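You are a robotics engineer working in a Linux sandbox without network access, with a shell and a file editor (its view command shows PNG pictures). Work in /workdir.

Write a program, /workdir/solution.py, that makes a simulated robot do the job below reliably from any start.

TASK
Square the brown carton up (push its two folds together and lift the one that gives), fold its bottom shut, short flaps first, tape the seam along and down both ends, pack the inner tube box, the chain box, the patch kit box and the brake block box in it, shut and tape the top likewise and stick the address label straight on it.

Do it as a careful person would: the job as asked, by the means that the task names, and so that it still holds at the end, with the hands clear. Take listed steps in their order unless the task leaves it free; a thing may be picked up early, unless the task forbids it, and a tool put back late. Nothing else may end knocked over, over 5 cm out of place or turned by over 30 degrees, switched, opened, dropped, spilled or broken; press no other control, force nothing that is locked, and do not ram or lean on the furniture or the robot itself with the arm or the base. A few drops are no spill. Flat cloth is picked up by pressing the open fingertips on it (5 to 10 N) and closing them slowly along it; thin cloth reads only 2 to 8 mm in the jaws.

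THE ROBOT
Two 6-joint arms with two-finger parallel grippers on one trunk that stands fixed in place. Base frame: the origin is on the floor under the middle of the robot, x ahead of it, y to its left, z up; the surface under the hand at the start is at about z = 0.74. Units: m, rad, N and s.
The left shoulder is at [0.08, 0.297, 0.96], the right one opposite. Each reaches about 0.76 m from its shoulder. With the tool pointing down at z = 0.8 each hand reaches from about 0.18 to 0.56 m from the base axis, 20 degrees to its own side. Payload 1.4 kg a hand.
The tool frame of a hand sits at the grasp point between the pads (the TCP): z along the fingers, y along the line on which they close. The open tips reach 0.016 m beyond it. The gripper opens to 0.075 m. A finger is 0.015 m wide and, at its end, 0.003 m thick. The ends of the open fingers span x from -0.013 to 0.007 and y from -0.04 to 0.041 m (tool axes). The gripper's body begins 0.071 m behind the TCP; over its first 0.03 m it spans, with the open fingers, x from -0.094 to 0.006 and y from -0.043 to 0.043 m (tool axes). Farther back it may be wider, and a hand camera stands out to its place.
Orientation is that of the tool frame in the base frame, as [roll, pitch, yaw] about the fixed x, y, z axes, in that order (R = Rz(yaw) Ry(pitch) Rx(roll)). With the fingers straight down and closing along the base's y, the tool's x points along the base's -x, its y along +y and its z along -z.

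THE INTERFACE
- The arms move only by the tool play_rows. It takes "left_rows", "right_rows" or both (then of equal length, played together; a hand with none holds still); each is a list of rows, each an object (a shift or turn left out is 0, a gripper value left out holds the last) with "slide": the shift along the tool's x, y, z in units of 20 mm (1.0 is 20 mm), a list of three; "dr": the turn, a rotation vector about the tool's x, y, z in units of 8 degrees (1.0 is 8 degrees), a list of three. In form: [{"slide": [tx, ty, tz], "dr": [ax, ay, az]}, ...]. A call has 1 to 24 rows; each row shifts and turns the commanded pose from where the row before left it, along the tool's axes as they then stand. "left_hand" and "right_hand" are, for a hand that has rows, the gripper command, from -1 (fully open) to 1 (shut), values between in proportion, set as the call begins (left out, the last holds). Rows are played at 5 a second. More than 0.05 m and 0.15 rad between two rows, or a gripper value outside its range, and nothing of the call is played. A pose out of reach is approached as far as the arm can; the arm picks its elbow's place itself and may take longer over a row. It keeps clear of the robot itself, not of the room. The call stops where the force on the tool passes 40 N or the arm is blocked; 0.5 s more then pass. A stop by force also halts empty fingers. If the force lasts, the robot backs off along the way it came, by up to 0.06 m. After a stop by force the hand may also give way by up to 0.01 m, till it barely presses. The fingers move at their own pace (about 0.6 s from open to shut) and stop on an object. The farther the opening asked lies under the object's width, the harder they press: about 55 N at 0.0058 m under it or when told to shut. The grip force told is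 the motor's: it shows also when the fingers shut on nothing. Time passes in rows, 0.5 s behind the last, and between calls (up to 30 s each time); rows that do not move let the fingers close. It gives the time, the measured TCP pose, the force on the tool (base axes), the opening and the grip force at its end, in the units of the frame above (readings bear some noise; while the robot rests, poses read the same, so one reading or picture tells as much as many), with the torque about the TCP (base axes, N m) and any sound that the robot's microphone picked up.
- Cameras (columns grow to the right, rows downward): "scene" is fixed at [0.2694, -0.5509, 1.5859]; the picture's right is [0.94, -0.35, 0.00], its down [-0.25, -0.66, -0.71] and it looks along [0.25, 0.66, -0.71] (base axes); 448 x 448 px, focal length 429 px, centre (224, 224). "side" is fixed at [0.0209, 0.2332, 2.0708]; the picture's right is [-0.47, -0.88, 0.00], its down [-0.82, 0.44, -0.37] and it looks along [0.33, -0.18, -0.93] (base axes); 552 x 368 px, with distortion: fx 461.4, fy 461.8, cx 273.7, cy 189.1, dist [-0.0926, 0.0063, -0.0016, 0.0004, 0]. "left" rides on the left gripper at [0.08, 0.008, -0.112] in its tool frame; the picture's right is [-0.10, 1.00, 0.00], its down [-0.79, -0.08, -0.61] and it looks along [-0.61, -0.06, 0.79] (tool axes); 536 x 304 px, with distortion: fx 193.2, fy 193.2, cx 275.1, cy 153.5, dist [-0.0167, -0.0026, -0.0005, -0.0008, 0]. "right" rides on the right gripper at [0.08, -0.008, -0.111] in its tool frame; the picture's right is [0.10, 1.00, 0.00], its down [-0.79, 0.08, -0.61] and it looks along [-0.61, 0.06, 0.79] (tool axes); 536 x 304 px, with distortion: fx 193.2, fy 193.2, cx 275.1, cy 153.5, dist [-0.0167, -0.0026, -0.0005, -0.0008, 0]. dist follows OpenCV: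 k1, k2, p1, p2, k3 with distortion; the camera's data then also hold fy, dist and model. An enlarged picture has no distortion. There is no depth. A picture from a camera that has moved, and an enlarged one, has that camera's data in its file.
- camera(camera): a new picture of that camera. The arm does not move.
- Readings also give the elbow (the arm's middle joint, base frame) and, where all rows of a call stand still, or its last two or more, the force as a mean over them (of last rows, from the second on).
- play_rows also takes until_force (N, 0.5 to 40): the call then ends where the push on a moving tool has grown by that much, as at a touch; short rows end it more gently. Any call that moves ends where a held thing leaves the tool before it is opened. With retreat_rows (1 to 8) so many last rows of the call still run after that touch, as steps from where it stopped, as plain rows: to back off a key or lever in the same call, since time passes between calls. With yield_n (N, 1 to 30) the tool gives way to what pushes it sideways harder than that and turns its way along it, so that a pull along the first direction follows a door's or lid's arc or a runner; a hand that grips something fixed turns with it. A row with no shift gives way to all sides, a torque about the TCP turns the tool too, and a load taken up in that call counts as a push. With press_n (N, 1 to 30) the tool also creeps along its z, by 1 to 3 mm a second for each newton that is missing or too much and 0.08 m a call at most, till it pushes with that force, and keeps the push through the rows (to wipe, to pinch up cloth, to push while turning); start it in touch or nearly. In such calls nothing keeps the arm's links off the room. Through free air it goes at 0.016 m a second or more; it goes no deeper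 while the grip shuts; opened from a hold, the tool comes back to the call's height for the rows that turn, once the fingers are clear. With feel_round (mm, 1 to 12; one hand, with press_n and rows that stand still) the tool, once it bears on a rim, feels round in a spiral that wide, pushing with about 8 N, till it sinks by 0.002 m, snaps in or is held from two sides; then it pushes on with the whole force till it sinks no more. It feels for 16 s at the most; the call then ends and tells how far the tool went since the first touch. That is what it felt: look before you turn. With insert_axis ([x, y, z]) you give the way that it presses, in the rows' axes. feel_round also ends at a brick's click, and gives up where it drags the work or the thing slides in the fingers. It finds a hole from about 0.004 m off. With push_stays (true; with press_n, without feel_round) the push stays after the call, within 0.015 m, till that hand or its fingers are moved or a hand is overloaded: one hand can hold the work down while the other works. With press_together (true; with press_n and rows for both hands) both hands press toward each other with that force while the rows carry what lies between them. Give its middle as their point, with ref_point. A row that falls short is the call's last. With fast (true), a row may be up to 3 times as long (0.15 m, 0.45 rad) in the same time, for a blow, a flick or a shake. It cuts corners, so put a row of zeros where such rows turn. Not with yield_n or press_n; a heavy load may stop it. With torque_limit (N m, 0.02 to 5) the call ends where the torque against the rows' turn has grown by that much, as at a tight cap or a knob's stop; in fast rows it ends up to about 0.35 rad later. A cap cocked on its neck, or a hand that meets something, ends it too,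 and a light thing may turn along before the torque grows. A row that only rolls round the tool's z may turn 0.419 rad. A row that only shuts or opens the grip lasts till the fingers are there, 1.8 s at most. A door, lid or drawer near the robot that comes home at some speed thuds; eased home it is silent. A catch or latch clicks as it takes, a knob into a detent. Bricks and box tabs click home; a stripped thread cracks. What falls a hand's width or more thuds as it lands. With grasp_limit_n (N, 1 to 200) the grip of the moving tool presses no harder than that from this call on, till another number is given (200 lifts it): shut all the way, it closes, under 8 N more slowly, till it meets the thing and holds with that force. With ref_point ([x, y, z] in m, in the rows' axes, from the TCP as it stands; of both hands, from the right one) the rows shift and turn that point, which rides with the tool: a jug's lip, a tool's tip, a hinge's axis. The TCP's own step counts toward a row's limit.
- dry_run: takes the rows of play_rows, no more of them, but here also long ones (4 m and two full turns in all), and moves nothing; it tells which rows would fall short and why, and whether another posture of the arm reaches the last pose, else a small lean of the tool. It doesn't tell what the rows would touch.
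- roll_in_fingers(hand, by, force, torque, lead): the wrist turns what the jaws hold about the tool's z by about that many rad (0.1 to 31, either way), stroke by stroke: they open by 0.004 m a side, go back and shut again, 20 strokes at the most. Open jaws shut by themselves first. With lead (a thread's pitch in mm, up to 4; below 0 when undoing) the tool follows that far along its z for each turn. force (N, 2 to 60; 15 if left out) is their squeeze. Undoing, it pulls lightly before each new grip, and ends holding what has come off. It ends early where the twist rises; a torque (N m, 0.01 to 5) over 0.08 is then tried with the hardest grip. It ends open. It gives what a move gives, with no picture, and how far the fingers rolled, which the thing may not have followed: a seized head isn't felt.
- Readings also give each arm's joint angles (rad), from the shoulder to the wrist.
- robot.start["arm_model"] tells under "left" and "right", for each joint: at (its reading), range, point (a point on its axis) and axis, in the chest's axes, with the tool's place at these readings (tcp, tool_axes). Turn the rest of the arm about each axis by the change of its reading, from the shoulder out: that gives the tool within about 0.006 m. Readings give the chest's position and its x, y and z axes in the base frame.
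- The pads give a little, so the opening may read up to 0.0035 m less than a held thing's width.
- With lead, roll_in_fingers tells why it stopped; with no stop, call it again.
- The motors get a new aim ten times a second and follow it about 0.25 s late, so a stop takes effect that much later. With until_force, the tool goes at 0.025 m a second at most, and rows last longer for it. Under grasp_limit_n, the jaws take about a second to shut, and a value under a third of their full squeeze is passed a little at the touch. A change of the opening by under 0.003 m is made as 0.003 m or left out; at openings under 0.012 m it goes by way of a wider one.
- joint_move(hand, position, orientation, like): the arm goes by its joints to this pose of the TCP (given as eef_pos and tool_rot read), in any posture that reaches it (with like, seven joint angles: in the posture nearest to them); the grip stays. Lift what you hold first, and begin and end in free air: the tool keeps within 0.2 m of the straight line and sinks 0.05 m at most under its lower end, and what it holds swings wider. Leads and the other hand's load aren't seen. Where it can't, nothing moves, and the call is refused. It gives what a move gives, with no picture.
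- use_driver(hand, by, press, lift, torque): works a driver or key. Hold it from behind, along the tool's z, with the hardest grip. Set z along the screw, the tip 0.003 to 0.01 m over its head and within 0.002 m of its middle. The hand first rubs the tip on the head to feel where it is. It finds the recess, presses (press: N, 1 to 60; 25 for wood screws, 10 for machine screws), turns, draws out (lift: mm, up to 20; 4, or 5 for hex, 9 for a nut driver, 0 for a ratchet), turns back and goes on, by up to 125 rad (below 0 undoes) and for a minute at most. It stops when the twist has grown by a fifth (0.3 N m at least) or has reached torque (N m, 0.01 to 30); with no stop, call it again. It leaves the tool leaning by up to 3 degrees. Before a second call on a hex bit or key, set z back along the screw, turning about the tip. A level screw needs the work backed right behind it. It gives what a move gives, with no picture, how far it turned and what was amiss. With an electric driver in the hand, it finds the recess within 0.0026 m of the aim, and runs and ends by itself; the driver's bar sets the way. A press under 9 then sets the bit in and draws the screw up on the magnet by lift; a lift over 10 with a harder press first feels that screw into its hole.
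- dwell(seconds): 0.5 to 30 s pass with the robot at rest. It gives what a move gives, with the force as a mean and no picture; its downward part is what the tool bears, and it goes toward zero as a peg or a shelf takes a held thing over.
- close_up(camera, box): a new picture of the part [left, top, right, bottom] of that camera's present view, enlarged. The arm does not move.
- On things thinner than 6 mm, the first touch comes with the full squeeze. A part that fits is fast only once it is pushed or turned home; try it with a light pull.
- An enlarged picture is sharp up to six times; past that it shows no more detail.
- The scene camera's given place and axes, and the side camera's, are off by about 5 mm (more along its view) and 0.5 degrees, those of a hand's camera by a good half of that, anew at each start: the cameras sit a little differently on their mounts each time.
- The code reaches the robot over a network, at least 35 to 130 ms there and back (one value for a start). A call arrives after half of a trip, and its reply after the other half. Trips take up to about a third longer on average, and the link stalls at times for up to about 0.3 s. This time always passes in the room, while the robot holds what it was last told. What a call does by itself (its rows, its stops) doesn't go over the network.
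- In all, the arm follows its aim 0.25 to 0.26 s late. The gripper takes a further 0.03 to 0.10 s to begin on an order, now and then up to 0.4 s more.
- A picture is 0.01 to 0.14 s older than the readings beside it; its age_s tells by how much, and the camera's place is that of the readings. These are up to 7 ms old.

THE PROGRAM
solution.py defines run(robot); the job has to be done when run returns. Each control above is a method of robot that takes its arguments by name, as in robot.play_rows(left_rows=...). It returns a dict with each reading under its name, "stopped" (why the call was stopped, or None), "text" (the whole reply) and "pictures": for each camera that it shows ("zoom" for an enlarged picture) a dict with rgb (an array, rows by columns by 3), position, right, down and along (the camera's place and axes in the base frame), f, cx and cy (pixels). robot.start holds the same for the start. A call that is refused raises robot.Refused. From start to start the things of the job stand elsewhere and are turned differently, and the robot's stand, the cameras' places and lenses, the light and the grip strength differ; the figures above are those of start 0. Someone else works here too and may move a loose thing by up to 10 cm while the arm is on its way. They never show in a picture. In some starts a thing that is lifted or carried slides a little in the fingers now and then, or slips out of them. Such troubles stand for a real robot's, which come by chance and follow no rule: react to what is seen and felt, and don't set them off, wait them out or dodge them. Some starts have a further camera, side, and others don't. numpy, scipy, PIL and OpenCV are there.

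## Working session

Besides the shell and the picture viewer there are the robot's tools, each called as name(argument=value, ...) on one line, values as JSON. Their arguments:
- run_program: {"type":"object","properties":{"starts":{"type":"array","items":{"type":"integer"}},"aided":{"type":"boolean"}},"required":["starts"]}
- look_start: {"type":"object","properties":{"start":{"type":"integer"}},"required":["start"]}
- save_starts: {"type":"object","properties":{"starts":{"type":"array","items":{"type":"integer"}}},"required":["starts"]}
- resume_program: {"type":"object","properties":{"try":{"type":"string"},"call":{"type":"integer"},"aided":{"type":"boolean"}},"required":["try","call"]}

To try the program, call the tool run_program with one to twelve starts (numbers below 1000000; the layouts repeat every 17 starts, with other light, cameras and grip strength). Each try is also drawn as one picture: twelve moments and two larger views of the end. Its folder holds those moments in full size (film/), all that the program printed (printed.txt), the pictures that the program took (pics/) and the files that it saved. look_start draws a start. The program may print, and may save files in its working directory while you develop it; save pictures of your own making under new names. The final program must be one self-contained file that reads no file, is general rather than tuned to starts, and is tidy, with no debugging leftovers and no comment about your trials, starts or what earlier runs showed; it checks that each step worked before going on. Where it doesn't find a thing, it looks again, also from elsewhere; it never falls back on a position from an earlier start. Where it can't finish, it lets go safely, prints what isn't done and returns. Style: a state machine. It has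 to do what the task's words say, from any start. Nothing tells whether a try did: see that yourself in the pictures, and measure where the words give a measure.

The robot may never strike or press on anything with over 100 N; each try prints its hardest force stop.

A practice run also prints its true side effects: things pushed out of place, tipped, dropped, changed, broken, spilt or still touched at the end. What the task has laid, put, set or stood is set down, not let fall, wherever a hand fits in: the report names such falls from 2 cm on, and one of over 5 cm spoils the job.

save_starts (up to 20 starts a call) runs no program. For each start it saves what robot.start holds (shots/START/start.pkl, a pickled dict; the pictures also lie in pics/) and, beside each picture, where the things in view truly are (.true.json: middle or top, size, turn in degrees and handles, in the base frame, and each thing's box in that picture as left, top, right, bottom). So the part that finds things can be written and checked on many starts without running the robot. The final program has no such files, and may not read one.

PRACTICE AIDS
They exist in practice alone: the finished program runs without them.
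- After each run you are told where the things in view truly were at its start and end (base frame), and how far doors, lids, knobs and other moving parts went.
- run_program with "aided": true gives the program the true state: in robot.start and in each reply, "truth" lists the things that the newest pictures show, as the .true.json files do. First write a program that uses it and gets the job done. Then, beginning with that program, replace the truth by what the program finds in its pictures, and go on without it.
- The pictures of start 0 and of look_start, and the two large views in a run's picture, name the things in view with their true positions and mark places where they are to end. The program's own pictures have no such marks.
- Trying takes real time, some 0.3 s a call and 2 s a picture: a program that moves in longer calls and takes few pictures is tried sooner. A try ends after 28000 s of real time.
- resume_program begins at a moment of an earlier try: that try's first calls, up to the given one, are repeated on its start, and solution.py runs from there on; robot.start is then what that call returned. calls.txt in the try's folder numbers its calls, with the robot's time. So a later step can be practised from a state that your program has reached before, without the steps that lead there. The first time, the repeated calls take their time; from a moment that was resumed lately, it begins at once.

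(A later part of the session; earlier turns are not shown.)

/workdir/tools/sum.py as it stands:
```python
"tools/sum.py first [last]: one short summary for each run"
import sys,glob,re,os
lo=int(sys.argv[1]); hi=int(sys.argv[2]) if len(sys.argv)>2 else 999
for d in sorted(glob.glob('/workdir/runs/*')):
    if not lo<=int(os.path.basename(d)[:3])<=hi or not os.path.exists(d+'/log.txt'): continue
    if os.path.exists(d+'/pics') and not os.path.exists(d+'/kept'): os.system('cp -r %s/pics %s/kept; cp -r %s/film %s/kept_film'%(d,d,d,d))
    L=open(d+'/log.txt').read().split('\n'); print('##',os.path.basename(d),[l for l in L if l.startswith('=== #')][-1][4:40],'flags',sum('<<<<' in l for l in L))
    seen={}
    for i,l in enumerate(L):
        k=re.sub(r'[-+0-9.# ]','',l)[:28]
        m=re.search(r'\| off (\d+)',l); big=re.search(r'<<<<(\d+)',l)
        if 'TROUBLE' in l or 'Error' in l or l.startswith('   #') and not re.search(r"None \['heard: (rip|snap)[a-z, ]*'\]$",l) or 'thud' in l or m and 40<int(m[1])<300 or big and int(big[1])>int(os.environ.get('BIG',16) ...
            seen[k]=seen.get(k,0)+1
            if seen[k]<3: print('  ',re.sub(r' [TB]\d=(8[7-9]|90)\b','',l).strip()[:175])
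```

```bash
cd /workdir; cat src/55_eyes.py; cat exp/drive.py exp/aid.py; cat tools/job.sh
```

```text
# ---------------------------------------------------------------- finding things

def alone(block):
    return [block]


def gun_reds(gun):
    """The gun's handle, and its hub as a twelve-sided disc."""
    hub = [Block(ROLL + 0.025 * UP, turn(UP, angle), vec(0.0345, 0.0092, 0.0002)) for angle in range(0, 180, 30)]
    return [moved(part, ORIGIN, gun) for part in hub + [Block(HANDLE, LEVEL, HANDLE_HALF - vec(0.002, 0.0005, 0.001))]]


def box_look(**colours):
    return Look(alone, evidence(white=0, plaster=0, dark=0, **colours), printed=True)


LOOKS = {'carton': Look(Carton.blocks, evidence(card=1, tape=1, dark=0, white=0, red=0, orange=0, yellow=0, green=0, blue=0), True),
         'gun': Look(gun_reds, evidence(red=1, dark=0, white=0, tape=0, orange=0)),
         'sign': Look(alone, evidence(white=1, dark=0, plaster=0, card=0, tape=0)),
         'feeder': Look(alone, evidence(dark=1, white=0)),
         'label': Look(alone, evidence(white=1, plaster=0, dark=-0.5)),
         'table': Look(alone, evidence(**{**dict.fromkeys(PALETTE, 0), 'wood': 1, 'plaster': -1, 'white': -1})),
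         'inner tube box': box_look(blue=1),
         'chain box': box_look(yellow=1, tape=0, card=-0.3),
         'patch kit box': box_look(green=1),
         'brake block box': box_look(orange=1, tape=0.8, red=0, card=0)}

# How freely a thing shifts (m) and turns (degrees) in a fit, and how far it is sought.
ON_TABLE, IN_HAND = vec(0.02, 0.02, 0, 0, 0, 8), vec(0.005, 0.002, 0.005, 1, 5, 2)
NEARBY, TUMBLED, ANYWHERE = vec(0.13, 0.13, 50), vec(0.13, 0.13, 180), vec(0.33, 0.65, 180)
WORKSPACE = vec(0.42, -0.05, TABLE)
TAPE_GAIN = 0.12    # how much warmer in colour tape is than card, at least
HALVES = {'feeder': FEEDER_HALF, 'gun': GUN_HALF, **{name: slot.half for name, slot in SLOTS.items()}}


class Sighting(namedtuple('Sighting', 'thing support doubt')):
    """A pose of a thing, and how much of the pictures speaks for it and against it, in whole views of it."""

    def worth(self):
        return self.support - 2 * self.doubt

    def trusted(self):
        return self.support > 0.25 and self.doubt < 0.6 * self.support


def nudged(thing, x):
    """A thing shifted and turned by six numbers; for the carton, nine more bend its corner and its flaps."""
    centre, axes = thing.centre + x[:3], rotation(x[3:6] * DEG) @ thing.axes
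    if isinstance(thing, Block):
        return thing._replace(centre=centre, axes=axes)
    corner, *bends = np.r_[x[6:], np.zeros(9)]
    carton = thing.changed(centre, axes, thing.corner + corner)
    return (carton if carton.upper_end() else carton.resting()).changed(
        flaps={key: min(angle + bend, 90 if key[0] in LONG_SIDES else 130) for (key, angle), bend in zip(thing.flaps.items(), bends)})


def scan(look, guess, pictures, reach):
    """The pose, within a reach of the guess, that puts most of a thing on pixels of its colour."""
    random = np.random.default_rng(0)
    blocks = look.parts(guess)
    areas = vec(*[np.sort(block.half)[1:].prod() for block in blocks])
    points = np.array([blocks[i].centre - guess.centre + blocks[i].axes @ (blocks[i].half * np.sin(random.uniform(-1.3, 1.3, 3)))
                       for i in random.choice(len(blocks), 90, p=areas / areas.sum())])
    moves = random.uniform(-1, 1, (6000, 3)) * reach
    for strictness, step in ((0, 1), (0.5, 0.6), (1, 0.3), (2, 0.15), (2, 0)):
        places = guess.centre + moves[:, None] * vec(1, 1, 0) + points @ turn(UP, -moves[:, 2])
        seen = (picture.evidence_at(places) for picture in pictures)
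        votes = sum(np.where(part > 0, part, strictness * part).sum(1) for part in seen)
        moves = np.repeat(moves[np.argsort(-votes)[:30]], 40, 0)
        moves += random.normal(0, step, moves.shape) * np.minimum(reach, (0.012, 0.012, 15))
    return nudged(guess, vec(*moves[0, :2], 0, 0, 0, moves[0, 2]))


def locate(look, guesses, pictures, others, spread, reach):
    """The best sighting of a thing in some pictures: near one of the guesses, or else within reach of them."""
    def refined(guess):
        reaches = (0.022, 0.012, 0.007, 0.004) if look.creased else (0.012, 0.008, 0.005, 0.003)
        thing = nudged(guess, fit(lambda x: look.parts(nudged(guess, x)), spread, pictures, reaches, look.creased))
        votes = sum(picture.agreement(look.parts(thing), guesses[0].centre) for picture in pictures)
        return Sighting(thing, *votes / max(4 * np.sort(block.half)[1:].prod() for block in look.parts(thing)))

    for picture in pictures:
        picture.attend(look, others)
    near = max(map(refined, guesses), key=Sighting.worth)
    if near.support > 0.5 and near.doubt < 0.02 * near.support:
        return near
    return max([near] + [refined(scan(look, guess, pictures, reach)) for guess in guesses], key=Sighting.worth)


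def flat_carton_in(pictures):
    flat = Carton(WORKSPACE, axes_from(AHEAD, LEFT), 2).resting()
    return locate(LOOKS['carton'], [flat], pictures, TRUNK, ON_TABLE, vec(0.25, 0.35, 60)).thing


def play_of(carton):
    """How far the carton's pose, corner and flaps are likely to be from what is expected."""
    if carton.corner < 45:
        return np.r_[ON_TABLE, 6, np.full(8, 0.5)]
    covered = {end: min(carton.flaps[side, end] for side in LONG_SIDES) > 80 for end in (TOP, BOTTOM)}
    return np.r_[ON_TABLE, 1 if max(carton.flaps.values()) > 80 else 6,
                 [0 if covered[end] and side in SHORT_SIDES else 12 if end == carton.upper_end() else 4
                  for side, end in carton.flaps]]


def slid(hold, x):
    return hold._replace(point=hold.point + hold.axes @ x[:3], axes=hold.axes @ rotation(x[3:] * DEG))


def pose_held(arm, hold, thing):
    return moved(ORIGIN._replace(half=thing.half), Block(*hold[:3]), Block(*arm.measured(hold.at)[:3]))


class Eyes:
    """Takes the pictures, and keeps the world up to date with them."""

    def __init__(self, hands, world):
        self.hands, self.world = hands, world
        data = hands.robot.start['pictures']
        self.cameras = {None: Camera('scene', data['scene']), **{arm: Camera(arm.name, data[arm.name], arm) for arm in hands.arms}}
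        self.first = {arm: Picture(camera, data[camera.name], hands) for arm, camera in self.cameras.items()}
        self.learn_tints(self.first.values())
        self.surveyed = False

    def learn_tints(self, pictures):
        for camera in self.cameras.values():
            camera.tint = tint_of(np.vstack([picture.colours[::4, ::4].reshape(-1, 3)
                                             for picture in pictures if picture.camera is camera]))
        for picture in pictures:
            picture.shares = None

    def shoot(self, arm=None):
        camera = self.cameras[arm]
        return Picture(camera, self.hands.robot.camera(camera=camera.name)['pictures'][camera.name], self.hands)

    def close_up(self, point, radius):
        """An enlarged picture by the scene camera of what lies round a point."""
        whole = self.first[None]
        pixel, depth = whole.project(point)
        half = min(radius * whole.focal[0] / depth, whole.size.min() / 2)
        pixel = np.clip(pixel, half, whole.size - half)
        reply = self.hands.robot.close_up(camera='scene', box=np.r_[pixel - half, pixel + half].astype(int).tolist())
        return Picture(self.cameras[None], reply['pictures']['zoom'], self.hands)

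    def viewpoints(self, arm, point, blocks, count, direction=-UP):
        """Aims from which a hand's camera looks at a point, as unlike each other as can be."""
        lens = self.cameras[arm].mount
        index, across, distance = grid(np.arange(len(ATTITUDES)), (-0.45, 0, 0.45), (0.25, 0.33))
        sight = unit(np.outer(across, AHEAD) + vec(0, -0.3, 1)) @ lens.axes.T
        aims = Aim(point, ATTITUDES[index], lens.centre + distance[:, None] * sight)
        aims = pick(aims, dot(aims.axes, sight[:, None]) @ unit(direction) > 0.72)
        blocks = [block._replace(margin=block.margin + 0.01) for block in blocks]
        q, cost = posture_costs(arm, Stage(aims, blocks, 0, self.hands.spheres_of_other(arm)))
        cost += np.maximum(0.27 - arm.chain(q).position[:, 0], 0) * 50
        q, chosen = q[cost < min(cost.min() + 0.5, UNFIT)], [arm.solve(arm.aim)]
        for _ in range(min(count, len(q))):
            chosen.append(q[np.argmax(np.min([norm((q - other) * LEVERS) for other in chosen], 0))])
        for i in range(1, len(chosen)):
            chosen[i:] = sorted(chosen[i:], key=lambda other: np.abs(other - chosen[i - 1]).max())
        return [arm.aim_of(q) for q in chosen[1:]]

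    def calibrate(self, carton, pictures):
        """Find how the arms and cameras are off, from pictures of a carton that lay still; give its pose."""
        def model(x):
            for arm, part in zip(self.hands.arms, x[6:24].reshape(2, 9)):
                taught = arm.joints(vec(0.35, 0.2 * arm.side, 0.85), DOWN)
                arm.offset, arm.shift = part[:6], part[6:] + arm.chain(taught).position - arm.chain(taught + part[:6]).position
            for camera, part in zip(self.cameras.values(), x[24:].reshape(3, 6)):
                camera.error = part
            for picture in pictures:
                picture.place()
            return nudged(carton, x[:6]).blocks()

        arm_spread = np.r_[vec(0.8, 0.6, 0.7, 3, 2, 3) * DEG, 0.004, 0.004, 0.004]
        scene_spread, hand_spread = np.r_[0.006, 0.006, 0.01, [0.5 * DEG] * 3], np.r_[0.003, 0.003, 0.006, [0.3 * DEG] * 3]
        spread = np.r_[ON_TABLE, arm_spread, arm_spread, scene_spread, hand_spread, hand_spread]
        x = fit(model, spread, pictures, (0.06, 0.045, 0.03, 0.02, 0.012, 0.007, 0.004, 0.003), False)
        model(x)
        for arm in self.hands.arms:
            arm.aim = arm.aim_of(arm.true_joints(arm.wanted - arm.trim))
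        return nudged(carton, x[:6])

    def survey(self):
        """Look at the flat carton from many sides, to learn both where things are and how the arms are off."""
        pictures = list(self.first.values())
        self.take_in(pictures + self.look_round((2 * flat_carton_in(pictures).centre + WORKSPACE) / 3, UNSEEN, 8))

    def take_in(self, pictures):
        """Calibrate, and find everything; twice over, since things hide each other."""
        things = self.world.things
        self.learn_tints(pictures)
        things['carton'] = self.calibrate(flat_carton_in(pictures), pictures)
        self.find_table(pictures)
        sign = Block(vec(self.world.table_edge + 0.52, things['carton'].centre[1], TABLE + 0.131), turn(LEFT, 35), SIGN_HALF)
        things['sign'] = self.sight('sign', [sign], pictures, vec(0.07, 0.2, 20)).thing
        for name, half in HALVES.items():
            things[name] = self.sight(name, [Block(WORKSPACE + half[2] * UP, LEVEL, half)], pictures, ANYWHERE).thing
        for name in ('carton', *HALVES):
            self.seek(name, [things[name]], pictures)
        feeder = things['feeder'].centre
        label = self.seek('label', [Block(vec(*feeder[:2], LABEL_HEIGHT), LEVEL, LABEL_HALF)], pictures, vec(0.05, 0.05, 180))
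        if (feeder - label.centre) @ label.axes[:, 0] < 0:
            things['label'] = label._replace(axes=turn(UP, 180) @ label.axes)
        self.surveyed = True

    def find_table(self, pictures):
        """Find the table's front edge, and the walls and shelves at its ends, in a map of where wood shows."""
        xs, ys = np.arange(-0.1, 1.2, 0.005), np.arange(-1.1, 0.9, 0.005)
        points = np.stack(np.broadcast_arrays(xs[:, None], ys, TABLE), -1)
        for picture in pictures:
            picture.attend(LOOKS['table'], self.world.carton.blocks() + TRUNK)
        seen = np.array([picture.evidence_at(points) for picture in pictures])
        wood = seen.sum(0) / (np.abs(seen).sum(0) + 1)
        sums = cv2.matchTemplate(np.float32(wood), np.ones(np.rint(TABLE_SIZE / 0.005).astype(int), np.float32), cv2.TM_CCORR)
        front, right = np.unravel_index(sums.argmax(), sums.shape)
        self.world.table_edge = xs[front]
        self.world.walls = [Block(vec(0, ys[right] + beyond, 1), LEVEL, vec(1.5, 0.1, 1), margin)
                            for beyond, margin in ((-0.1, 0), (TABLE_SIZE[1] + 0.1, 0.04))]

    def look_round(self, point, blocks, count):
        """Pictures of what lies round a point, from several places by each hand that is free; it ends raised."""
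        hands, pictures = self.hands, []
        hands.travel(hands.right, hands.right.raised(), blocks)
        for arm in [arm for arm in hands.arms if not arm.aim.force.any()]:
            for i, aim in enumerate(self.viewpoints(arm, point, blocks, count)):
                hands.travel(arm, aim, blocks, rest=1)
                pictures += [self.shoot(arm)] + [self.close_up(point, 0.3) for _ in range(i % 4 == 0)]
            hands.travel(arm, arm.raised(), blocks)
        return pictures + [self.shoot()]

    def glance(self, point, radius):
        """Pictures of what lies round a point, by the cameras that have it in view from where they are."""
        pictures = [self.close_up(point, radius)]
        for arm in self.hands.arms:
            lens = moved(self.cameras[arm].mount, ORIGIN, Block(*arm.measured()[:3]))
            x, y, z = (point - lens.centre) @ lens.axes
            if max(abs(x) - 1.4 * z, abs(y) - 0.8 * z) < radius / 3:
                pictures.append(self.shoot(arm))
        return pictures

    def sight(self, name, guesses, pictures, reach=NEARBY):
        spread = play_of(guesses[0]) if name == 'carton' else ON_TABLE
        return locate(LOOKS[name], guesses, pictures, self.world.all_but(name, *['carton'] * (name == 'label')), spread, reach)

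    def find(self, name, *expected):
        """Find a thing where it is expected or was last seen, or near there, without moving."""
        guesses = expected or [self.world.things[name]]
        sighting = self.sight(name, guesses, self.glance(guesses[0].centre, 0.28 if name in ('carton', 'gun') else 0.17))
        if not sighting.trusted():
            raise Trouble(f'the {name} is not to be seen')
        self.world.things[name] = sighting.thing
        return sighting.thing

    def find_held(self, arm, name, hold, thing):
        """A hold as the pictures show it: the thing may have shifted and turned between the pads."""
        def parts(guess):
            return LOOKS[name].parts(pose_held(arm, guess, thing))

        def refined(guess):
            found = slid(guess, fit(lambda x: parts(slid(guess, x)), IN_HAND, pictures, (0.012, 0.008, 0.005, 0.003), False))
            return Sighting(found, *sum(picture.agreement(parts(found), centre) for picture in pictures))

        centre = pose_held(arm, hold, thing).centre
        pictures = self.glance(centre, 2 * thing.half[0])
        for picture in pictures:
            picture.attend(LOOKS[name], self.world.all_but())
        near, *turned = (refined(slid(hold, vec(0, 0, 0, 0, angle, 0))) for angle in (0, -26, -13, 13, 26))
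        return max([near._replace(support=1.05 * near.support)] + turned, key=Sighting.worth).thing

    def tape_gains(self, picture):
        """By how much the seam and the middles of the end walls are warmer in colour than the card beside them."""
        lid = self.world.carton.lid()
        spots = [vec(along, 0, 0.002) for along in (-0.08, 0, 0.08)] + [vec(side * 0.115, 0, -0.025) for side in (-1, 1)]
        points = lid.centre + (np.array(spots)[:, None] + np.outer((-0.05, -0.006, 0.006, 0.05), LEFT)) @ lid.axes.T
        facing = dot(unit(picture.pose.centre - points), (np.array([UP, UP, UP, -AHEAD, AHEAD]) @ lid.axes.T)[:, None])
        picture.attend(LOOKS['carton'], self.world.clutter())
        pixels, depth = picture.project(points)
        warmth = np.where(picture.shows(pixels, depth) & (facing > 0.25), picture.sample(picture.colours[..., 0], pixels), np.nan)
        return np.nan_to_num(warmth[:, 1:3].min(1) - np.fmax(warmth[:, 0], warmth[:, 3]))

    def tape_shows(self):
        """Whether tape is to be seen all along the seam and on both end walls; the hands look where need be."""
        hands, carton, blocks = self.hands, self.world.carton, self.world.everything()
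        shows = self.tape_gains(self.close_up(carton.centre, 0.2)) > TAPE_GAIN
        for arm in hands.arms:
            out = arm.side * carton.along()
            for aim in self.viewpoints(arm, carton.centre + LENGTH / 2 * out, blocks, 3, -out - 0.7 * UP):
                if not shows.all():
                    hands.travel(arm, aim, blocks, rest=1)
                    shows |= self.tape_gains(self.shoot(arm)) > TAPE_GAIN
            hands.travel(arm, arm.raised(), blocks)
        return shows.all()

    def seek(self, name, guesses, pictures, reach=NEARBY):
        """Find a thing in these pictures; failing that, look from above where it was, then all over the table."""
        sighting = self.sight(name, guesses, pictures, reach)
        for point in (guesses[0].centre, WORKSPACE + 0.3 * LEFT, WORKSPACE - 0.3 * LEFT):
            if not sighting.trusted():
                pictures = self.look_round(point, self.world.everything(), 2)
                sighting = self.sight(name, [nudged(guess, np.r_[(point - guess.centre)[:2], np.zeros(4)]) for guess in guesses],
                                      pictures, reach + vec(0.12, 0.12, 0))
        if not sighting.trusted():
            raise Trouble(f'the {name} is nowhere to be found')
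        self.world.things[name] = sighting.thing
        return sighting.thing


def save_job(J,state):
    if MOCK: return
    r=J.hands.robot; J.hands.robot=None; keep={k:v for k,v in J.__dict__.items() if k not in('rises','hands','left','right','world','eyes')}; keep['held']={a.name:h for a,h in J.held.items()}
    pickle.dump(plain(dict(n=r.n,truth=r.truth,state=state,H=J.hands,W=J.world,E=eyes_state(J.eyes),J=keep)),open('state%d.pkl'%r.n,'wb')); J.hands.robot=r
def make_job(robot,path=None):
    mock_eyes() if MOCK else watch_eyes()
    if not path: return Job(Spy(robot)),'survey'
    d=load_state(path); J=Job.__new__(Job); J.__dict__.update({'rises':cycle(FOLD_RISES),'seam':None,'passes':Counter(),**d['J']}); J.hands,J.world=d['H'],d['W']; J.left,J.right=J.hands.arms; J.held={getattr(J,a):h for a,h in J.held.items()}
    J.hands.robot=r=Spy(robot,d['n']); r.truth={**d['truth'],**r.truth}; J.eyes=eyes_from(d['E'],J.hands,J.world); J.eyes.rg=np.random.default_rng(0)
    if d['state']=='tape' and not J.seam: J.seam=J.left.aim
    return J,d['state']
def drive(robot,path=None,until=None,count=199,state=None,hybrid=False,troubles=6,trace=False):
    global HYBRID; HYBRID=hybrid
    J,st=make_job(robot,path); state=getattr(J,state or st); visits=Counter(); left=[troubles]; roll=Job.roll; feel=Hands.feel_ahead
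    if trace: trace_moves(J,trace)
    def _roll(s,places,*a):
        r=roll(s,places,*a)
        if MOCK: return vec(places[-1][0]+.012*(places[-1][3]==2.5),0,places[-1][1])
        log('   roll #%d'%s.hands.robot.n,np.round(places[-1],3),(r*1e3).round()); return r
    def _feel(s,*a):
        if MOCK: return .016
        r=feel(s,*a); log('   felt %.1f'%(r*1e3)); return r
    Job.roll=_roll; Hands.feel_ahead=_feel; init=Trouble.__init__
    def _print(text):
        log('PRINT',text); MOCK or builtins.print(text[:150]); e=sys.exc_info()[1]
        if not isinstance(e,Trouble): return
        log('TROUBLE',e,'#%d'%J.hands.robot.n,[f.name+':%d'%f.lineno for f in traceback.extract_tb(e.__traceback__)[1:]]); left[0]-=1
        if 'posture' in str(e): log(*[w[:200] for w in WHY[-2:]],sep='\n')
        elif not MOCK: log(*[astr(J.hands,a) for a in J.hands.arms],sep='\n')
    globals()['print']=_print
    while state and count and left[0]>=0:
        key=state,len(J.taped),len(J.unpacked); visits[key]+=1
        if visits[key]>TRIES: state=J.finish
        log('=== #%d %s t=%.0f cpu=%.0f'%(J.hands.robot.n,state.__name__,J.hands.reply['time_s'],time.process_time()),cstr(J.world.carton) if MOCK and J.world.things else ''); count-=1; WHY.clear()
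        try: state=J.attempt(state)
        except Exception:
            log(traceback.format_exc()); raise
        save_job(J,state and state.__name__)
        if state and state.__name__==until: break
    log('=== end #%d'%J.hands.robot.n)
    return J

def trace_moves(J,name):
    move=Hands.move
    def _move(H,paths,step=.025,grip=None,rest=0,**o):
        if sys._getframe(1).f_code.co_name in('travel','settle','grip') or not paths: return move(H,paths,step,grip,rest,**o)
        paths={a:p if isinstance(p,list) else [p] for a,p in paths.items()}
        for i in range(max(map(len,paths.values()))):
            move(H,{a:p[min(i,len(p)-1)] for a,p in paths.items()},step,grip,rest,**o); J.eyes.close_up(J.world.carton.centre,.25); c=true_thing(H.robot.now,'carton',J.world.carton)
            log(' >%d'%H.robot.n,cstr(c),'tilt %.1f'%(c.axes[2,0]/DEG),'' if c.upper_end() else flat_frame(c).centre[:2],*['\n        '+astr(H,a) for a in paths if a.aim.force.any()])
    Hands.move=_move
# ---- dev: mock eyes, and logging of the real ones against the truth
import json,os,sys
HYBRID=False; RECS=[]
TRUE_NAME={'gun':'red tape gun','label':'address label','feeder':'label feeder','sign':'carton leaflet'}
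def mock_eyes():
    def survey(s):
        H,W=s.hands,s.world; n=int(os.environ.get('LAY',14)); L=json.load(open('/workdir/exp/layouts.json'))[str(n%17)]; rg=s.rg=np.random.default_rng(n); T=W.things
        for a in H.arms:
            a.offset=rg.normal(0,1,6)*vec(.8,.5,.6,3,1.6,3)*DEG; q=a.joints(vec(.4,.2*a.side,.85),DOWN); a.shift=ZERO; a.shift=a.chain(q).position-a.chain(q+a.offset).position; H.restart(a)
        x,y,u=L['carton']; c=Carton(ZERO,turn(UP,u+90)@np.array([[0,0,1.],[1,0,0],[0,1,0]]),2).resting(); s.surveyed=T['carton']=c.changed(c.centre+vec(x,y,TABLE)-flat_frame(c).centre)
        T['gun']=Block(vec(*L['gun'][:2],.769),turn(UP,L['gun'][2]),GUN_HALF)
        for n,b in zip(SLOTS,L['boxes']): T[n]=Block(vec(*b[:2],TABLE+SLOTS[n].half[2]),turn(UP,b[2]),SLOTS[n].half)
        T['label']=Block(vec(*L['label'][:2],.815),turn(UP,L['label'][2]+90),LABEL_HALF); T['feeder']=moved(Block(vec(0.026, 0, -0.039),LEVEL,FEEDER_HALF),ORIGIN,T['label'])
        W.table_edge=L['edge']; a,b,m=L['sign']; A=turn(UP,-np.arcsin((a-b)/.42)/DEG)@turn(LEFT,35)
        T['sign']=Block(vec((a+b)/2,m,TABLE)+.16*A[:,2],A,SIGN_HALF); W.walls=[Block(vec(.4,y+.61,1),LEVEL,vec(1,.1,1),.03),Block(vec(.4,y-.79,1),LEVEL,vec(1,.1,1))]
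        for a in H.arms: H.travel(a,a.raised(),W.everything())
    def find(s,name,*e):
        s.world.things[name]=t=e[0] if e else s.world.things[name]; who=sys._getframe(1).f_code.co_name
        if who=='approach' and s.rg.random()<float(os.environ.get('PUSH',0)) and name not in('label','gun') and sys._getframe(2).f_code.co_name not in('pinch','tape'):
            for _ in range(50):
                u=nudged(t,np.r_[heading(s.rg.uniform(0,360))*s.rg.uniform(.04,.1),0,0,s.rg.uniform(-30,30)])
                if s.world.has_room_for(u) if name=='carton' else u.centre[0]>s.world.table_edge+.05 and clearance(corners_of(u),0,s.world.all_but(name))>.01:
                    s.world.things[name]=t=u; log('   pushed',name,u.centre,round(bearing(u.axes[:,0])),sys._getframe(2).f_code.co_name); break
        return t
    Eyes.survey=survey; Eyes.find=find; Eyes.find_held=lambda s,arm,name,hold,thing:hold; Eyes.shoot=Eyes.close_up=lambda *a:None; Eyes.glance=lambda *a:[]
    Eyes.sight=lambda s,name,g,*a:Sighting(g[0],1*(name!='label'),0); Eyes.tape_shows=lambda *a:True
    def width(H,a):
        f=sys._getframe(1)
        while f and f.f_code.co_name not in('take_gun','pinch','take_box','let_go'): f=f.f_back
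        n=f and f.f_code.co_name
        return {'take_gun':.022,'pinch':.0026}.get(n) or (2*f.f_locals['half'][1] if n=='take_box' else .04 if len(a.cargo) else a.opening)
    Hands.width=width
def true_thing(T,name,old):
    t=_true_thing(T,name,old); return t and nudged(t,np.r_[COMMON,0,0,0]) if name!='carton' else t and t.changed(t.centre+COMMON)
COMMON=np.zeros(3)
def _true_thing(T,name,old):
    if name=='carton': return true_carton(T,old) if any('brown carton' in k for k in T) else None
    t=T.get(TRUE_NAME.get(name,name))
    return t and old._replace(centre=vec(*t['centre']),axes=turn(UP,t['yaw']+90*(name=='label')))
def errors(name,a,b):
    "text and size of the error of a against the true b"
    per={'gun':360,'feeder':90}.get(name,180); d=(a.centre-b.centre)*1e3; u=wrap(bearing(a.axes[:,0])-bearing(b.axes[:,0]),per); txt='%+.0f %+.0f %+.0f yaw%+.1f'%(*d,u); size=norm(d)+abs(u)*1.5
    if name=='carton':
        f=[(k,a.flaps[k]-b.flaps[k]) for k in a.flaps]; txt+=' th%+.0f '%(a.corner-b.corner)+' '.join('%s%d%+.0f'%('TB'[k[1]<0],k[0],e) for k,e in f if abs(e)>2.5)
        size=max(size,2*abs(a.corner-b.corner),*[abs(e)*(.3 if b.flaps[k]>80 and k[0] in SHORT_SIDES else 1) for k,e in f])
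    return txt,size
def watch_eyes():
    pinit,sight,held=Picture.__init__,Eyes.sight,Eyes.find_held
    def _pinit(s,camera,data,hands):
        pinit(s,camera,data,hands); s.raw=(camera.name,hands.robot.n,{k:v for k,v in data.items() if k!='rgb'},{k:v for k,v in hands.reply.items() if k.endswith(('eef_pos','tool_rot','gripper_width'))})
    def record(s,kind,name,pictures,**more):
        RECS.append(plain(dict(kind=kind,name=name,n=s.hands.robot.n,pictures=[p.raw for p in pictures],world=s.world,truth=dict(s.hands.robot.now),eyes=eyes_state(s),arms=[copy(a) for a in s.hands.arms],**more)))
        with open('finds.pkl','ab') as f: pickle.dump(RECS.pop(),f)
    def _sight(s,name,guesses,pictures,*a):
        t=time.process_time(); r=sight(s,name,guesses,pictures,*a); who=[f.name for f in traceback.extract_stack()[:-1] if f.name not in('find','approach','seek')][-1]
        if name=='sign' and s.hands.robot.now: COMMON[:2]=(s.world.carton.centre-true_carton(s.hands.robot.now,s.world.carton).centre)[:2]; log('common',COMMON*1e3,'edge %.3f wall %.3f'%(s.world.table_edge,s.world.walls[1].centre[1]-.1),*[(a.offset/DEG).round(1) for a in s.hands.arms])
        record(s,'sight',name,pictures,guesses=list(guesses),args=a,who=who); true=true_thing(s.hands.robot.now,name,guesses[0]); txt,size=errors(name,r.thing,true) if true else ('',0)
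        if who!='take_in' or name!='sign' and(size>8 or not r.trusted()): log('#%d %s %s'%(s.hands.robot.n,who,name),cstr(true or r.thing) if name=='carton' else '%s %.0f'%(r.thing.centre,bearing(r.thing.axes[:,0])),'| off %.0f'%(1e3*apart(guesses[0],r.thing)),'%s %.2f/%.2f %.0fs'%(''.join(p.camera.name[0] for p in pictures[:4]),*r[1:],time.process_time()-t),txt,'<<<<%.0f'%size if size>8 else '')
        if HYBRID and true and (size>20 or not r.trusted()) and name not in('sign','label','feeder'): return Sighting(true,1,0)
        return r
    def _held(s,arm,name,hold,thing):
        glance=s.glance; P=[]; s.glance=lambda *a:P.extend(glance(*a)) or P
        try: new=held(s,arm,name,hold,thing)
        finally: del s.glance
        record(s,'held',name,P,arm=arm.name,hold=hold,thing=thing); t=s.hands.robot.now.get(TRUE_NAME.get(name,name)); a,b=(pose_held(arm,h,thing) for h in(hold,new))
        log('#%d held %s slid %s %s'%(s.hands.robot.n,name,((new.point-hold.point)@hold.axes*1e3).round(),(rotation_vector(hold.axes.T@new.axes)/DEG).round(1)),*(['%s tilt%+.1f |'%(errors(name,p,true_thing(s.hands.robot.now,name,p))[0],np.arccos(min(1,p.axes[2,2]))/DEG-t['tilt']) for p in(a,b)] if t else []))
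        return hold if HYBRID and t and norm(a.centre-t['centre'])<norm(b.centre-t['centre'])-.002 else new
    Picture.__init__=_pinit; Eyes.sight=_sight; Eyes.find_held=_held
def eyes_state(E): return dict(cams={c.name:(c.mount,c.error,c.tint) for c in E.cameras.values()},first=E.first[None].raw,common=COMMON.copy(),surveyed=E.surveyed)
def eyes_from(d,H,W):
    COMMON[:]=d.get('common',vec(-.006,.003,0)); E=Eyes.__new__(Eyes); E.hands,E.world,E.surveyed,E.cameras=H,W,d['surveyed'],{}
    for arm in(None,)+H.arms:
        c=E.cameras[arm]=Camera.__new__(Camera); c.arm=arm; c.name=arm.name if arm else 'scene'; c.mount,c.error,c.tint=d['cams'][c.name]
    data=d['first'][2]; E.first={None:Picture(E.cameras[None],dict(data,rgb=np.zeros((round(2*data['cy']),round(2*data['cx']),3),np.uint8)),H)}
    return E


#!/bin/bash
# tools/job.sh "python args of drive" [more files]
cd /workdir; A="$1"; shift; cat src/*.py exp/dev.py exp/why.py exp/aid.py exp/drive.py > solution.py; echo "def run(robot): drive(robot,$A)" >> solution.py; cat /dev/null "$@" >> solution.py; python3 -m py_compile solution.py
```

```bash
cd /workdir; ls runs | tail -6; python3 tools/sum.py 104 | cut -c1-220 | sed -n 1,140p
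```

```text
102_start100
103_start103
104_start104
104_start105
104_start106
104_start107
## 104_start104 #1 finish t=4 cpu=22  flags 0
   TROUBLE the left arm has no free way #1 ['survey:1833', 'survey:1662', 'look_round:1702', 'travel:1262', 'find_route:641']
   TROUBLE the left arm has no free way #1 ['survey:1833', 'survey:1662', 'look_round:1702', 'travel:1262', 'find_route:641']
## 104_start105 #1218 finish t=2257 cpu=169  flags 27
   TROUBLE no posture serves to fold a flap #154 ['fold_short_flaps:2211', 'approach:1896', 'plan:2209', 'best_of:595']
   #173 take_stock gun [ 0.339 -0.572  0.769] 22 | off 96 lslr 0.00/0.00 1s
   TROUBLE no posture serves to fold a flap #184 ['fold_short_flaps:2211', 'approach:1896', 'plan:2209', 'best_of:595']
   #201 take_stock gun [ 0.347 -0.599  0.769] 18 | off 93 lslr 0.00/0.00 0s
   #600 pack chain box [ 0.403 -0.044  0.762] 86 | off 4 sr 0.74/0.10 0s +1 +0 -19 yaw+0.3 <<<<19
   #676 stopped in row 10 (left hand): the arm was blocked (forearm on something outside); the commanded pose is now the measured one ['the left forearm leant on something, up to
   #677 None ['the left forearm leant on something, up to 12 N']
   TROUBLE a move was cut short: stopped in row 10 (left hand): the arm was blocked (forearm on something outside); the commanded pose is now the measured one #678 ['pack:2394', 
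   #958 stopped in row 2 (left hand): the force on the tool passed its limit at 40 N (the readings are from after the stop); the commanded pose is now the measured one []
   TROUBLE a move was cut short: stopped in row 2 (left hand): the force on the tool passed its limit at 40 N (the readings are from after the stop); the commanded pose is now th
   #989 take_label label [0.582 0.135 0.815] 3 | off 43 slr 1.65/0.01 0s -1 -5 +2 yaw+2.8 <<<<10
   #1002 take_label label [0.437 0.128 0.815] -46 | off 204 slr 0.13/0.59 0s -64 +9 +40 yaw-44.5 <<<<142
   TROUBLE the label is not to be seen #1002 ['take_label:2431', 'approach:1900', 'find:1726']
   TROUBLE the label is not to be seen #1030 ['take_label:2431', 'approach:1900', 'find:1726']
## 104_start106 #1209 fold_long_flaps t=2308 cpu=191 flags 42
   #372 check_tape carton 0.371 -0.086 0.871 u89 z-1.00 th89 T0=-4 T3=4 | off 2 lslr 15.85/0.45 2s -4 -2 -1 yaw-0.2 th-0 B1-19 T2+3 <<<<19
   TROUBLE the tape does not hold the flaps #372 ['check_tape:2338']
   #389 take_stock carton 0.371 -0.086 0.871 u89 z-1.00 th89 T0=-3 T3=4 | off 1 lslr 15.45/0.60 2s -4 -2 -1 yaw-0.3 th-0 B1-24 B2+10 <<<<24
   TROUBLE the jaws missed a flap #398 ['fold_long_flaps:2238', 'pinch:2231']
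   #418 take_stock carton 0.379 -0.083 0.871 u87 z-1.00 th89 T0=-4 T3=3 | off 14 lslr 15.72/0.41 2s -3 -3 -1 yaw-0.1 th-0 B1-20 T2+3 B2+17 <<<<20
   #425 pinch carton 0.379 -0.083 0.871 u87 z-1.00 th89 T0=-4 | off 3 slr 4.72/0.04 0s -5 -2 -1 yaw+0.3 th-0 B0+5 T1-3 B1-19 B2+20 T3+4 <<<<19
   TROUBLE the jaws missed a flap #427 ['fold_long_flaps:2238', 'pinch:2231']
   #454 pinch carton 0.405 -0.085 0.871 u91 z-1.00 th89 T0=-4 | off 3 slr 4.64/0.06 0s -5 -0 -1 yaw+0.1 th+1 B0+8 T1-4 B1-19 B2+24 T3+4 <<<<19
   TROUBLE the tape does not hold the flaps #533 ['check_tape:2338']
   #667 take_box inner tube box [0.351 0.164 0.761] 24 | off 73 sl 0.98/0.04 0s -3 +0 +0 yaw+1.0
   #710 fetch_box chain box [0.596 0.296 0.755] 164 | off 117 slr 2.12/0.22 0s -4 +6 +0 yaw-0.3
   #768 pack chain box [ 0.399 -0.024  0.762] -93 | off 2 sr 0.72/0.06 0s +0 +0 -18 yaw+1.4 <<<<20
   TROUBLE no posture serves to pack the patch kit box #789 ['pack:2409', 'plan:2404', 'best_of:595']
   TROUBLE the roller did not get down the end wall #1034 ['tape_far_end:2322']
   #1037 None ['right hand out of reach, approached as far as the arm can: row 3 (row 3: the arm would meet the other arm; short by 0.007 m and 0.0 rad)']
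   #1051 stopped in row 1 (right hand): the force on the tool passed its limit at 40 N (the readings are from after the stop); the commanded pose is now the measured one []
   TROUBLE a move was cut short: stopped in row 1 (right hand): the force on the tool passed its limit at 40 N (the readings are from after the stop); the commanded pose is now t
   #1088 take_stock carton 0.393 -0.088 0.792 u83 z1.00 th88 | off 6 lslr 14.87/0.32 2s -1 -2 +0 yaw+0.4 th+1 T1-5 T3-19 <<<<19
   #1096 pinch carton 0.393 -0.088 0.792 u83 z1.00 th88 | off 2 sr 3.77/0.16 0s -2 -2 +0 yaw+1.0 th+1 T0-4 T1-6 T2-4 T3-17 <<<<17
   #1117 take_stock carton 0.406 -0.089 0.792 u88 z1.00 th88 T0=86 | off 21 lslr 14.05/0.25 0s -1 -2 +0 yaw+0.2 th+0 T1-7 T2-7 T3-18 <<<<18
   #1155 pinch carton 0.426 -0.086 0.792 u95 z1.00 th88 | off 2 slr 3.82/0.17 0s -1 -2 +0 yaw+0.4 th+0 T0-9 T1-9 T2-10 T3-18 <<<<18
   TROUBLE no posture serves to bend a flap #1190 ['fold_long_flaps:2238', 'pinch:2228', 'approach:1896', '<lambda>:2228', 'best_of:595']
## 104_start107 #504 finish t=1071 cpu=195  flags 13
   TROUBLE no posture serves to work on the carton #141 ['stand_up:2170', 'best_of:595']
   TROUBLE no posture serves to work on the carton #162 ['stand_up:2170', 'best_of:595']
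```

```bash
cd /workdir; cat exp/lab.py exp/why.py; cat tools/f.sh; cat tools/sum.py
```

```text
exec(open('/workdir/exp/replay.py').read())
mock_eyes(); MOCK=True
def world_of(n):
    os.environ['LAY']=str(n); r=Rb(); r.start=pickle.load(open('/workdir/shots/%d/start.pkl'%(n%17),'rb')); H=Hands(r); W=World(); E=Eyes.__new__(Eyes); E.hands,E.world=H,W; H.travel=lambda *a:0; E.survey(); return H,W
def standing(W,x=.395,y=-.08,u=86,shut=True):
    c=Carton(ZERO,np.eye(3),90,{(s,e):90*(e<0 or shut) for s in range(4) for e in(1,-1)}).resting().at(vec(x,y),u); W.things['carton']=c; return c
exec(open('/workdir/exp/why.py').read()); log=print
def job_at(path):
    d=load_state('/workdir/runs/'+path); J=Job.__new__(Job); J.__dict__.update(d['J']); J.hands,J.world=d['H'],d['W']; J.left,J.right=J.hands.arms; J.held={getattr(J,a):h for a,h in J.held.items()}; return J


_choose=choose; _way_cost=way_cost; WHY=[]
def explain(arm,stages,aims,opening,cost):
    o=[]
    for i,(s,a) in enumerate(zip(stages,aims)):
        q=arm.solve(a); c=arm.command_for(a); sp=arm.spheres(q,opening)
        if joint_slack(c)<.03: o.append('%d:joints%s'%(i,(c/DEG).round().astype(int)))
        tl=arm.spheres(c,opening)[0]-arm.shift; O=s.others
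        for k,P,B,o2 in [(b.centre.round(2),sp[0],[b],None) for b in s.blocks]+[('trunk*',tl,TRUNK,None)]+([('arm',sp[0],[],(O.true,O.radii+.01)),('arm*',tl,[],(O.told,O.radii+.015))] if O else []):
            g=clearance(P[:,None],sp[1][:,None],B,o2)
            if g.min()<0: o.append('%d:%s sph%d/%d %.0fmm'%(i,k,g.argmin(),len(g),1e3*g.min()))
    WHY.append('%s %s %.0f of %d: %s'%(__import__('sys')._getframe(2).f_code.co_name,arm.name,cost,len(stages),'; '.join(o[:6])))
def choose(arm,stages,opening=None,rigid=False):
    aims,cost=_choose(arm,stages,opening,rigid)
    if cost>=UNFIT: explain(arm,stages,aims,opening,cost)
    return aims,cost
def way_cost(arm,aims,blocks,opening=None,others=None):
    cost=_way_cost(arm,aims,blocks,opening,others)
    if cost>=UNFIT and (len(WHY)<3 or MOCK): explain(arm,[Stage(a,blocks,0,others) for a in aims],aims,opening,cost)
    return cost
f () 
{ 
    awk -v a=$2 -v b=$3 '{ if (match($0,/#[0-9]+/)) n=substr($0,RSTART+1,RLENGTH-1)+0; if(n>=a&&n<=b) print }' runs/$1/log.txt | sed -E 's/ [TB][0-9]=(8[7-9]|90)\b//g' | grep -v "^PRINT" | cut -c1-${4:-150}
}
"tools/sum.py first [last]: one short summary for each run"
import sys,glob,re,os
lo=int(sys.argv[1]); hi=int(sys.argv[2]) if len(sys.argv)>2 else 999
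for d in sorted(glob.glob('/workdir/runs/*')):
    if not lo<=int(os.path.basename(d)[:3])<=hi or not os.path.exists(d+'/log.txt'): continue
    if os.path.exists(d+'/pics') and not os.path.exists(d+'/kept'): os.system('cp -r %s/pics %s/kept; cp -r %s/film %s/kept_film'%(d,d,d,d))
    L=open(d+'/log.txt').read().split('\n'); print('##',os.path.basename(d),[l for l in L if l.startswith('=== #')][-1][4:40],'flags',sum('<<<<' in l for l in L))
    seen={}
    for i,l in enumerate(L):
        k=re.sub(r'[-+0-9.# ]','',l)[:28]
        m=re.search(r'\| off (\d+)',l); big=re.search(r'<<<<(\d+)',l)
        if 'TROUBLE' in l or 'Error' in l or l.startswith('   #') and not re.search(r"None \['heard: (rip|snap)[a-z, ]*'\]$",l) or 'thud' in l or m and 40<int(m[1])<300 or big and int(big[1])>int(os.environ.get('BIG',16)) and 'take_label label' not in l:
            seen[k]=seen.get(k,0)+1
            if seen[k]<3: print('  ',re.sub(r' [TB]\d=(8[7-9]|90)\b','',l).strip()[:175])
```

```bash
cd /workdir; source tools/f.sh; f 104_start105 120 215 260; echo; f 104_start105 655 690 260; echo;  f 104_start105 935 1005 260
```

```text
#120 squeeze_folds carton 0.391 -0.199 0.785 u90 z-0.00 th31  | off 11 slr 6.25/0.06 0s +1 -0 +0 yaw+0.0 th+0  
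=== #120 square_up t=219 cpu=37 
#128 square_up carton 0.391 -0.199 0.785 u90 z-0.00 th31  | off 3 slr 5.70/0.09 0s +1 +2 +0 yaw-0.6 th+0  
#138 square_up carton 0.393 -0.147 0.822 u89 z0.00 th80  | off 10 slr 7.28/0.11 0s +3 +1 +0 yaw-0.2 th+0 B0+3 B3+3 
=== #138 stand_up t=250 cpu=38 
#147 carry carton 0.393 -0.147 0.823 u89 z0.00 th80  | off 3 slr 9.09/0.11 0s +1 -1 -1 yaw-0.6 th-1 B0+3 B2+6 B3+3 
#154 carry carton 0.398 -0.102 0.871 u91 z-1.00 th94 T3=2 | off 0 slr 6.93/0.07 0s +2 +2 -1 yaw+0.1 th+1 B0+3 
=== #154 fold_short_flaps t=282 cpu=43 
TROUBLE no posture serves to fold a flap #154 ['fold_short_flaps:2211', 'approach:1896', 'plan:2209', 'best_of:595']
pinch_plan right 127 of 5: 0:[ 0.32 -0.1   0.96] sph35/49 -11mm; 0:[ 0.32 -0.1   0.96] sph21/49 -45mm; 0:arm sph0/49 -28mm; 0:arm* sph2/49 -30mm; 1:[ 0.41 -0.21  0.87] sph23/49 -4mm; 1:[ 0.4  -0.17  0
short_flap_plan right 56 of 12: 11:arm* sph8/49 -5mm
=== #154 take_stock t=282 cpu=45 
#173 take_stock carton 0.398 -0.102 0.871 u91 z-1.00 th94  | off 2 lslr 18.64/0.83 3s +2 +1 -1 yaw+0.2 th+0 B2-4 
#173 take_stock gun [ 0.339 -0.572  0.769] 22 | off 96 lslr 0.00/0.00 1s  
#184 take_stock gun [ 0.431 -0.603  0.769] 23 | off 10 rsrs 2.16/0.58 0s  
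#184 take_stock inner tube box [0.456 0.287 0.761] 4 | off 3 lslr 2.56/0.25 0s +2 +2 +0 yaw+0.1 
#184 take_stock chain box [0.37  0.166 0.755] -29 | off 15 lslr 1.27/0.34 0s +13 -4 +0 yaw-0.4 <<<<14
#184 take_stock patch kit box [0.496 0.065 0.752] 15 | off 2 lslr 0.94/0.06 0s +2 +1 +0 yaw-0.0 
#184 take_stock brake block box [0.506 0.153 0.755] -72 | off 2 lslr 0.45/0.15 0s +2 +1 +0 yaw+0.4 
=== #184 fold_short_flaps t=372 cpu=53 
TROUBLE no posture serves to fold a flap #184 ['fold_short_flaps:2211', 'approach:1896', 'plan:2209', 'best_of:595']
pinch_plan right 127 of 5: 0:[ 0.32 -0.11  0.96] sph35/49 -11mm; 0:[ 0.32 -0.11  0.96] sph21/49 -45mm; 0:arm sph0/49 -28mm; 0:arm* sph2/49 -30mm; 1:[ 0.41 -0.21  0.87] sph23/49 -4mm; 1:[ 0.4  -0.17  0
short_flap_plan right 55 of 12: 11:arm* sph8/49 -5mm
=== #184 take_stock t=372 cpu=54 
#201 take_stock carton 0.398 -0.102 0.871 u91 z-1.00 th94  | off 0 lslr 18.68/0.81 2s +2 +1 -1 yaw+0.2 th+0 B2-4 
#201 take_stock gun [ 0.347 -0.599  0.769] 18 | off 93 lslr 0.00/0.00 0s  
#212 take_stock gun [ 0.43  -0.604  0.769] 23 | off 1 rsrs 2.24/0.56 0s  
#212 take_stock inner tube box [0.456 0.287 0.761] -176 | off 314 lslr 2.60/0.28 0s +2 +2 +0 yaw+0.0 
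#212 take_stock chain box [0.37  0.166 0.755] -29 | off 1 lslr 1.29/0.38 0s +14 -5 +0 yaw-0.3 <<<<15
#212 take_stock patch kit box [0.496 0.065 0.752] 15 | off 1 lslr 0.94/0.04 0s +2 +1 +0 yaw+0.3 
#212 take_stock brake block box [0.506 0.153 0.755] -71 | off 2 lslr 0.47/0.13 0s +2 +1 +0 yaw+1.5 
=== #212 fold_short_flaps t=451 cpu=62 

#655 pack patch kit box [ 0.389 -0.161  0.801] -94 | off 3 sl 0.86/0.09 0s +2 -3 +0 yaw-0.0 
=== #657 pack t=1218 cpu=105 
#666 take_box brake block box [0.506 0.15  0.755] -72 | off 6 slr 0.49/0.08 0s +2 -2 +0 yaw-0.3 
#675 held brake block box slid [ 1. -4.  1.] [-0.2 24.  -0.8] +5 -4 -0 yaw-0.8 tilt-0.7 | +3 +0 -0 yaw-1.8 tilt+22.9 |
   #676 stopped in row 10 (left hand): the arm was blocked (forearm on something outside); the commanded pose is now the measured one ['the left forearm leant on something, up to 46 N']
   #677 None ['the left forearm leant on something, up to 12 N']
TROUBLE a move was cut short: stopped in row 10 (left hand): the arm was blocked (forearm on something outside); the commanded pose is now the measured one #678 ['pack:2394', 'put_down:1944', 'release:1931', 'move:1200']
l [0.398 0.119 0.796] err [0 0 0] dq [-0.   0.1 -0.1  0.2  0.   0. ] F [-0.1  0.  -0.5] w 0.0417
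r [ 0.288 -0.294  1.184] err [0 0 0] dq [0. 0. 0. 0. 0. 0.] F [0. 0. 0.] w 0.0645
=== #678 take_stock t=1253 cpu=109 
#685 held brake block box slid [-0.  0. -2.] [ -0.2 -21.8   2. ] +1 +2 -1 yaw-1.7 tilt-23.4 | +2 +0 -1 yaw+0.7 tilt-2.8 |

#943 put_down gun [ 0.478 -0.485  0.769] 6 | off 5 sr 1.95/0.07 0s -9 -1 +0 yaw-0.4 <<<<10
=== #943 take_label t=1686 cpu=135 
#946 take_label carton 0.395 -0.104 0.792 u84 z1.00 th90 | off 2 sl 2.39/0.02 0s +1 +2 +0 yaw+0.2 th-1  
#953 take_label label [0.619 0.139 0.815] -1 | off 1 slr 1.54/0.00 0s +0 -3 +0 yaw-0.6 
   #958 stopped in row 2 (left hand): the force on the tool passed its limit at 40 N (the readings are from after the stop); the commanded pose is now the measured one []
TROUBLE a move was cut short: stopped in row 2 (left hand): the force on the tool passed its limit at 40 N (the readings are from after the stop); the commanded pose is now the measured one #960 ['take_label:2434', 'grip:1222', 'move:1200']
l [0.567 0.136 0.829] err [0 0 0] dq [-0.  -0.  -0.   0.2  0.  -0.3] F [-0.1  0.   0.1] w 0.0001
r [ 0.288 -0.296  1.185] err [0 0 0] dq [0. 0. 0. 0. 0. 0.] F [0. 0. 0.] w 0.0458
=== #960 take_stock t=1707 cpu=135 
#981 take_stock carton 0.396 -0.105 0.792 u85 z1.00 th90 | off 4 lslr 13.73/0.37 2s +2 +1 +0 yaw-0.3 th-1  
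#981 take_stock gun [ 0.483 -0.485  0.769] 5 | off 6 lslr 5.81/0.15 1s  
=== #981 take_label t=1760 cpu=138 
#983 take_label carton 0.396 -0.105 0.792 u85 z1.00 th90 | off 1 sl 2.15/0.02 0s +1 +0 +0 yaw-0.2 th-1  
#989 take_label label [0.582 0.135 0.815] 3 | off 43 slr 1.65/0.01 0s -1 -5 +2 yaw+2.8 <<<<10
#995 take_label label [0.55  0.129 0.815] 6 | off 37 slr 1.76/0.02 0s +2 -5 +2 yaw+3.5 <<<<11
#1002 take_label label [0.437 0.128 0.815] -46 | off 204 slr 0.13/0.59 0s -64 +9 +40 yaw-44.5 <<<<142
TROUBLE the label is not to be seen #1002 ['take_label:2431', 'approach:1900', 'find:1726']
l [0.474 0.121 0.814] err [-2  0 -1] dq [-0.4 -0.   0.1  0.6  0.1  0.3] F [-3.   0.7  1. ] w 0.0252
r [ 0.291 -0.293  1.185] err [-2  1  1] dq [-0.2 -0.2  0.1  0.5  0.4  0.7] F [-0.8  0.4  0.5] w 0.0458
=== #1002 take_stock t=1780 cpu=140 
```

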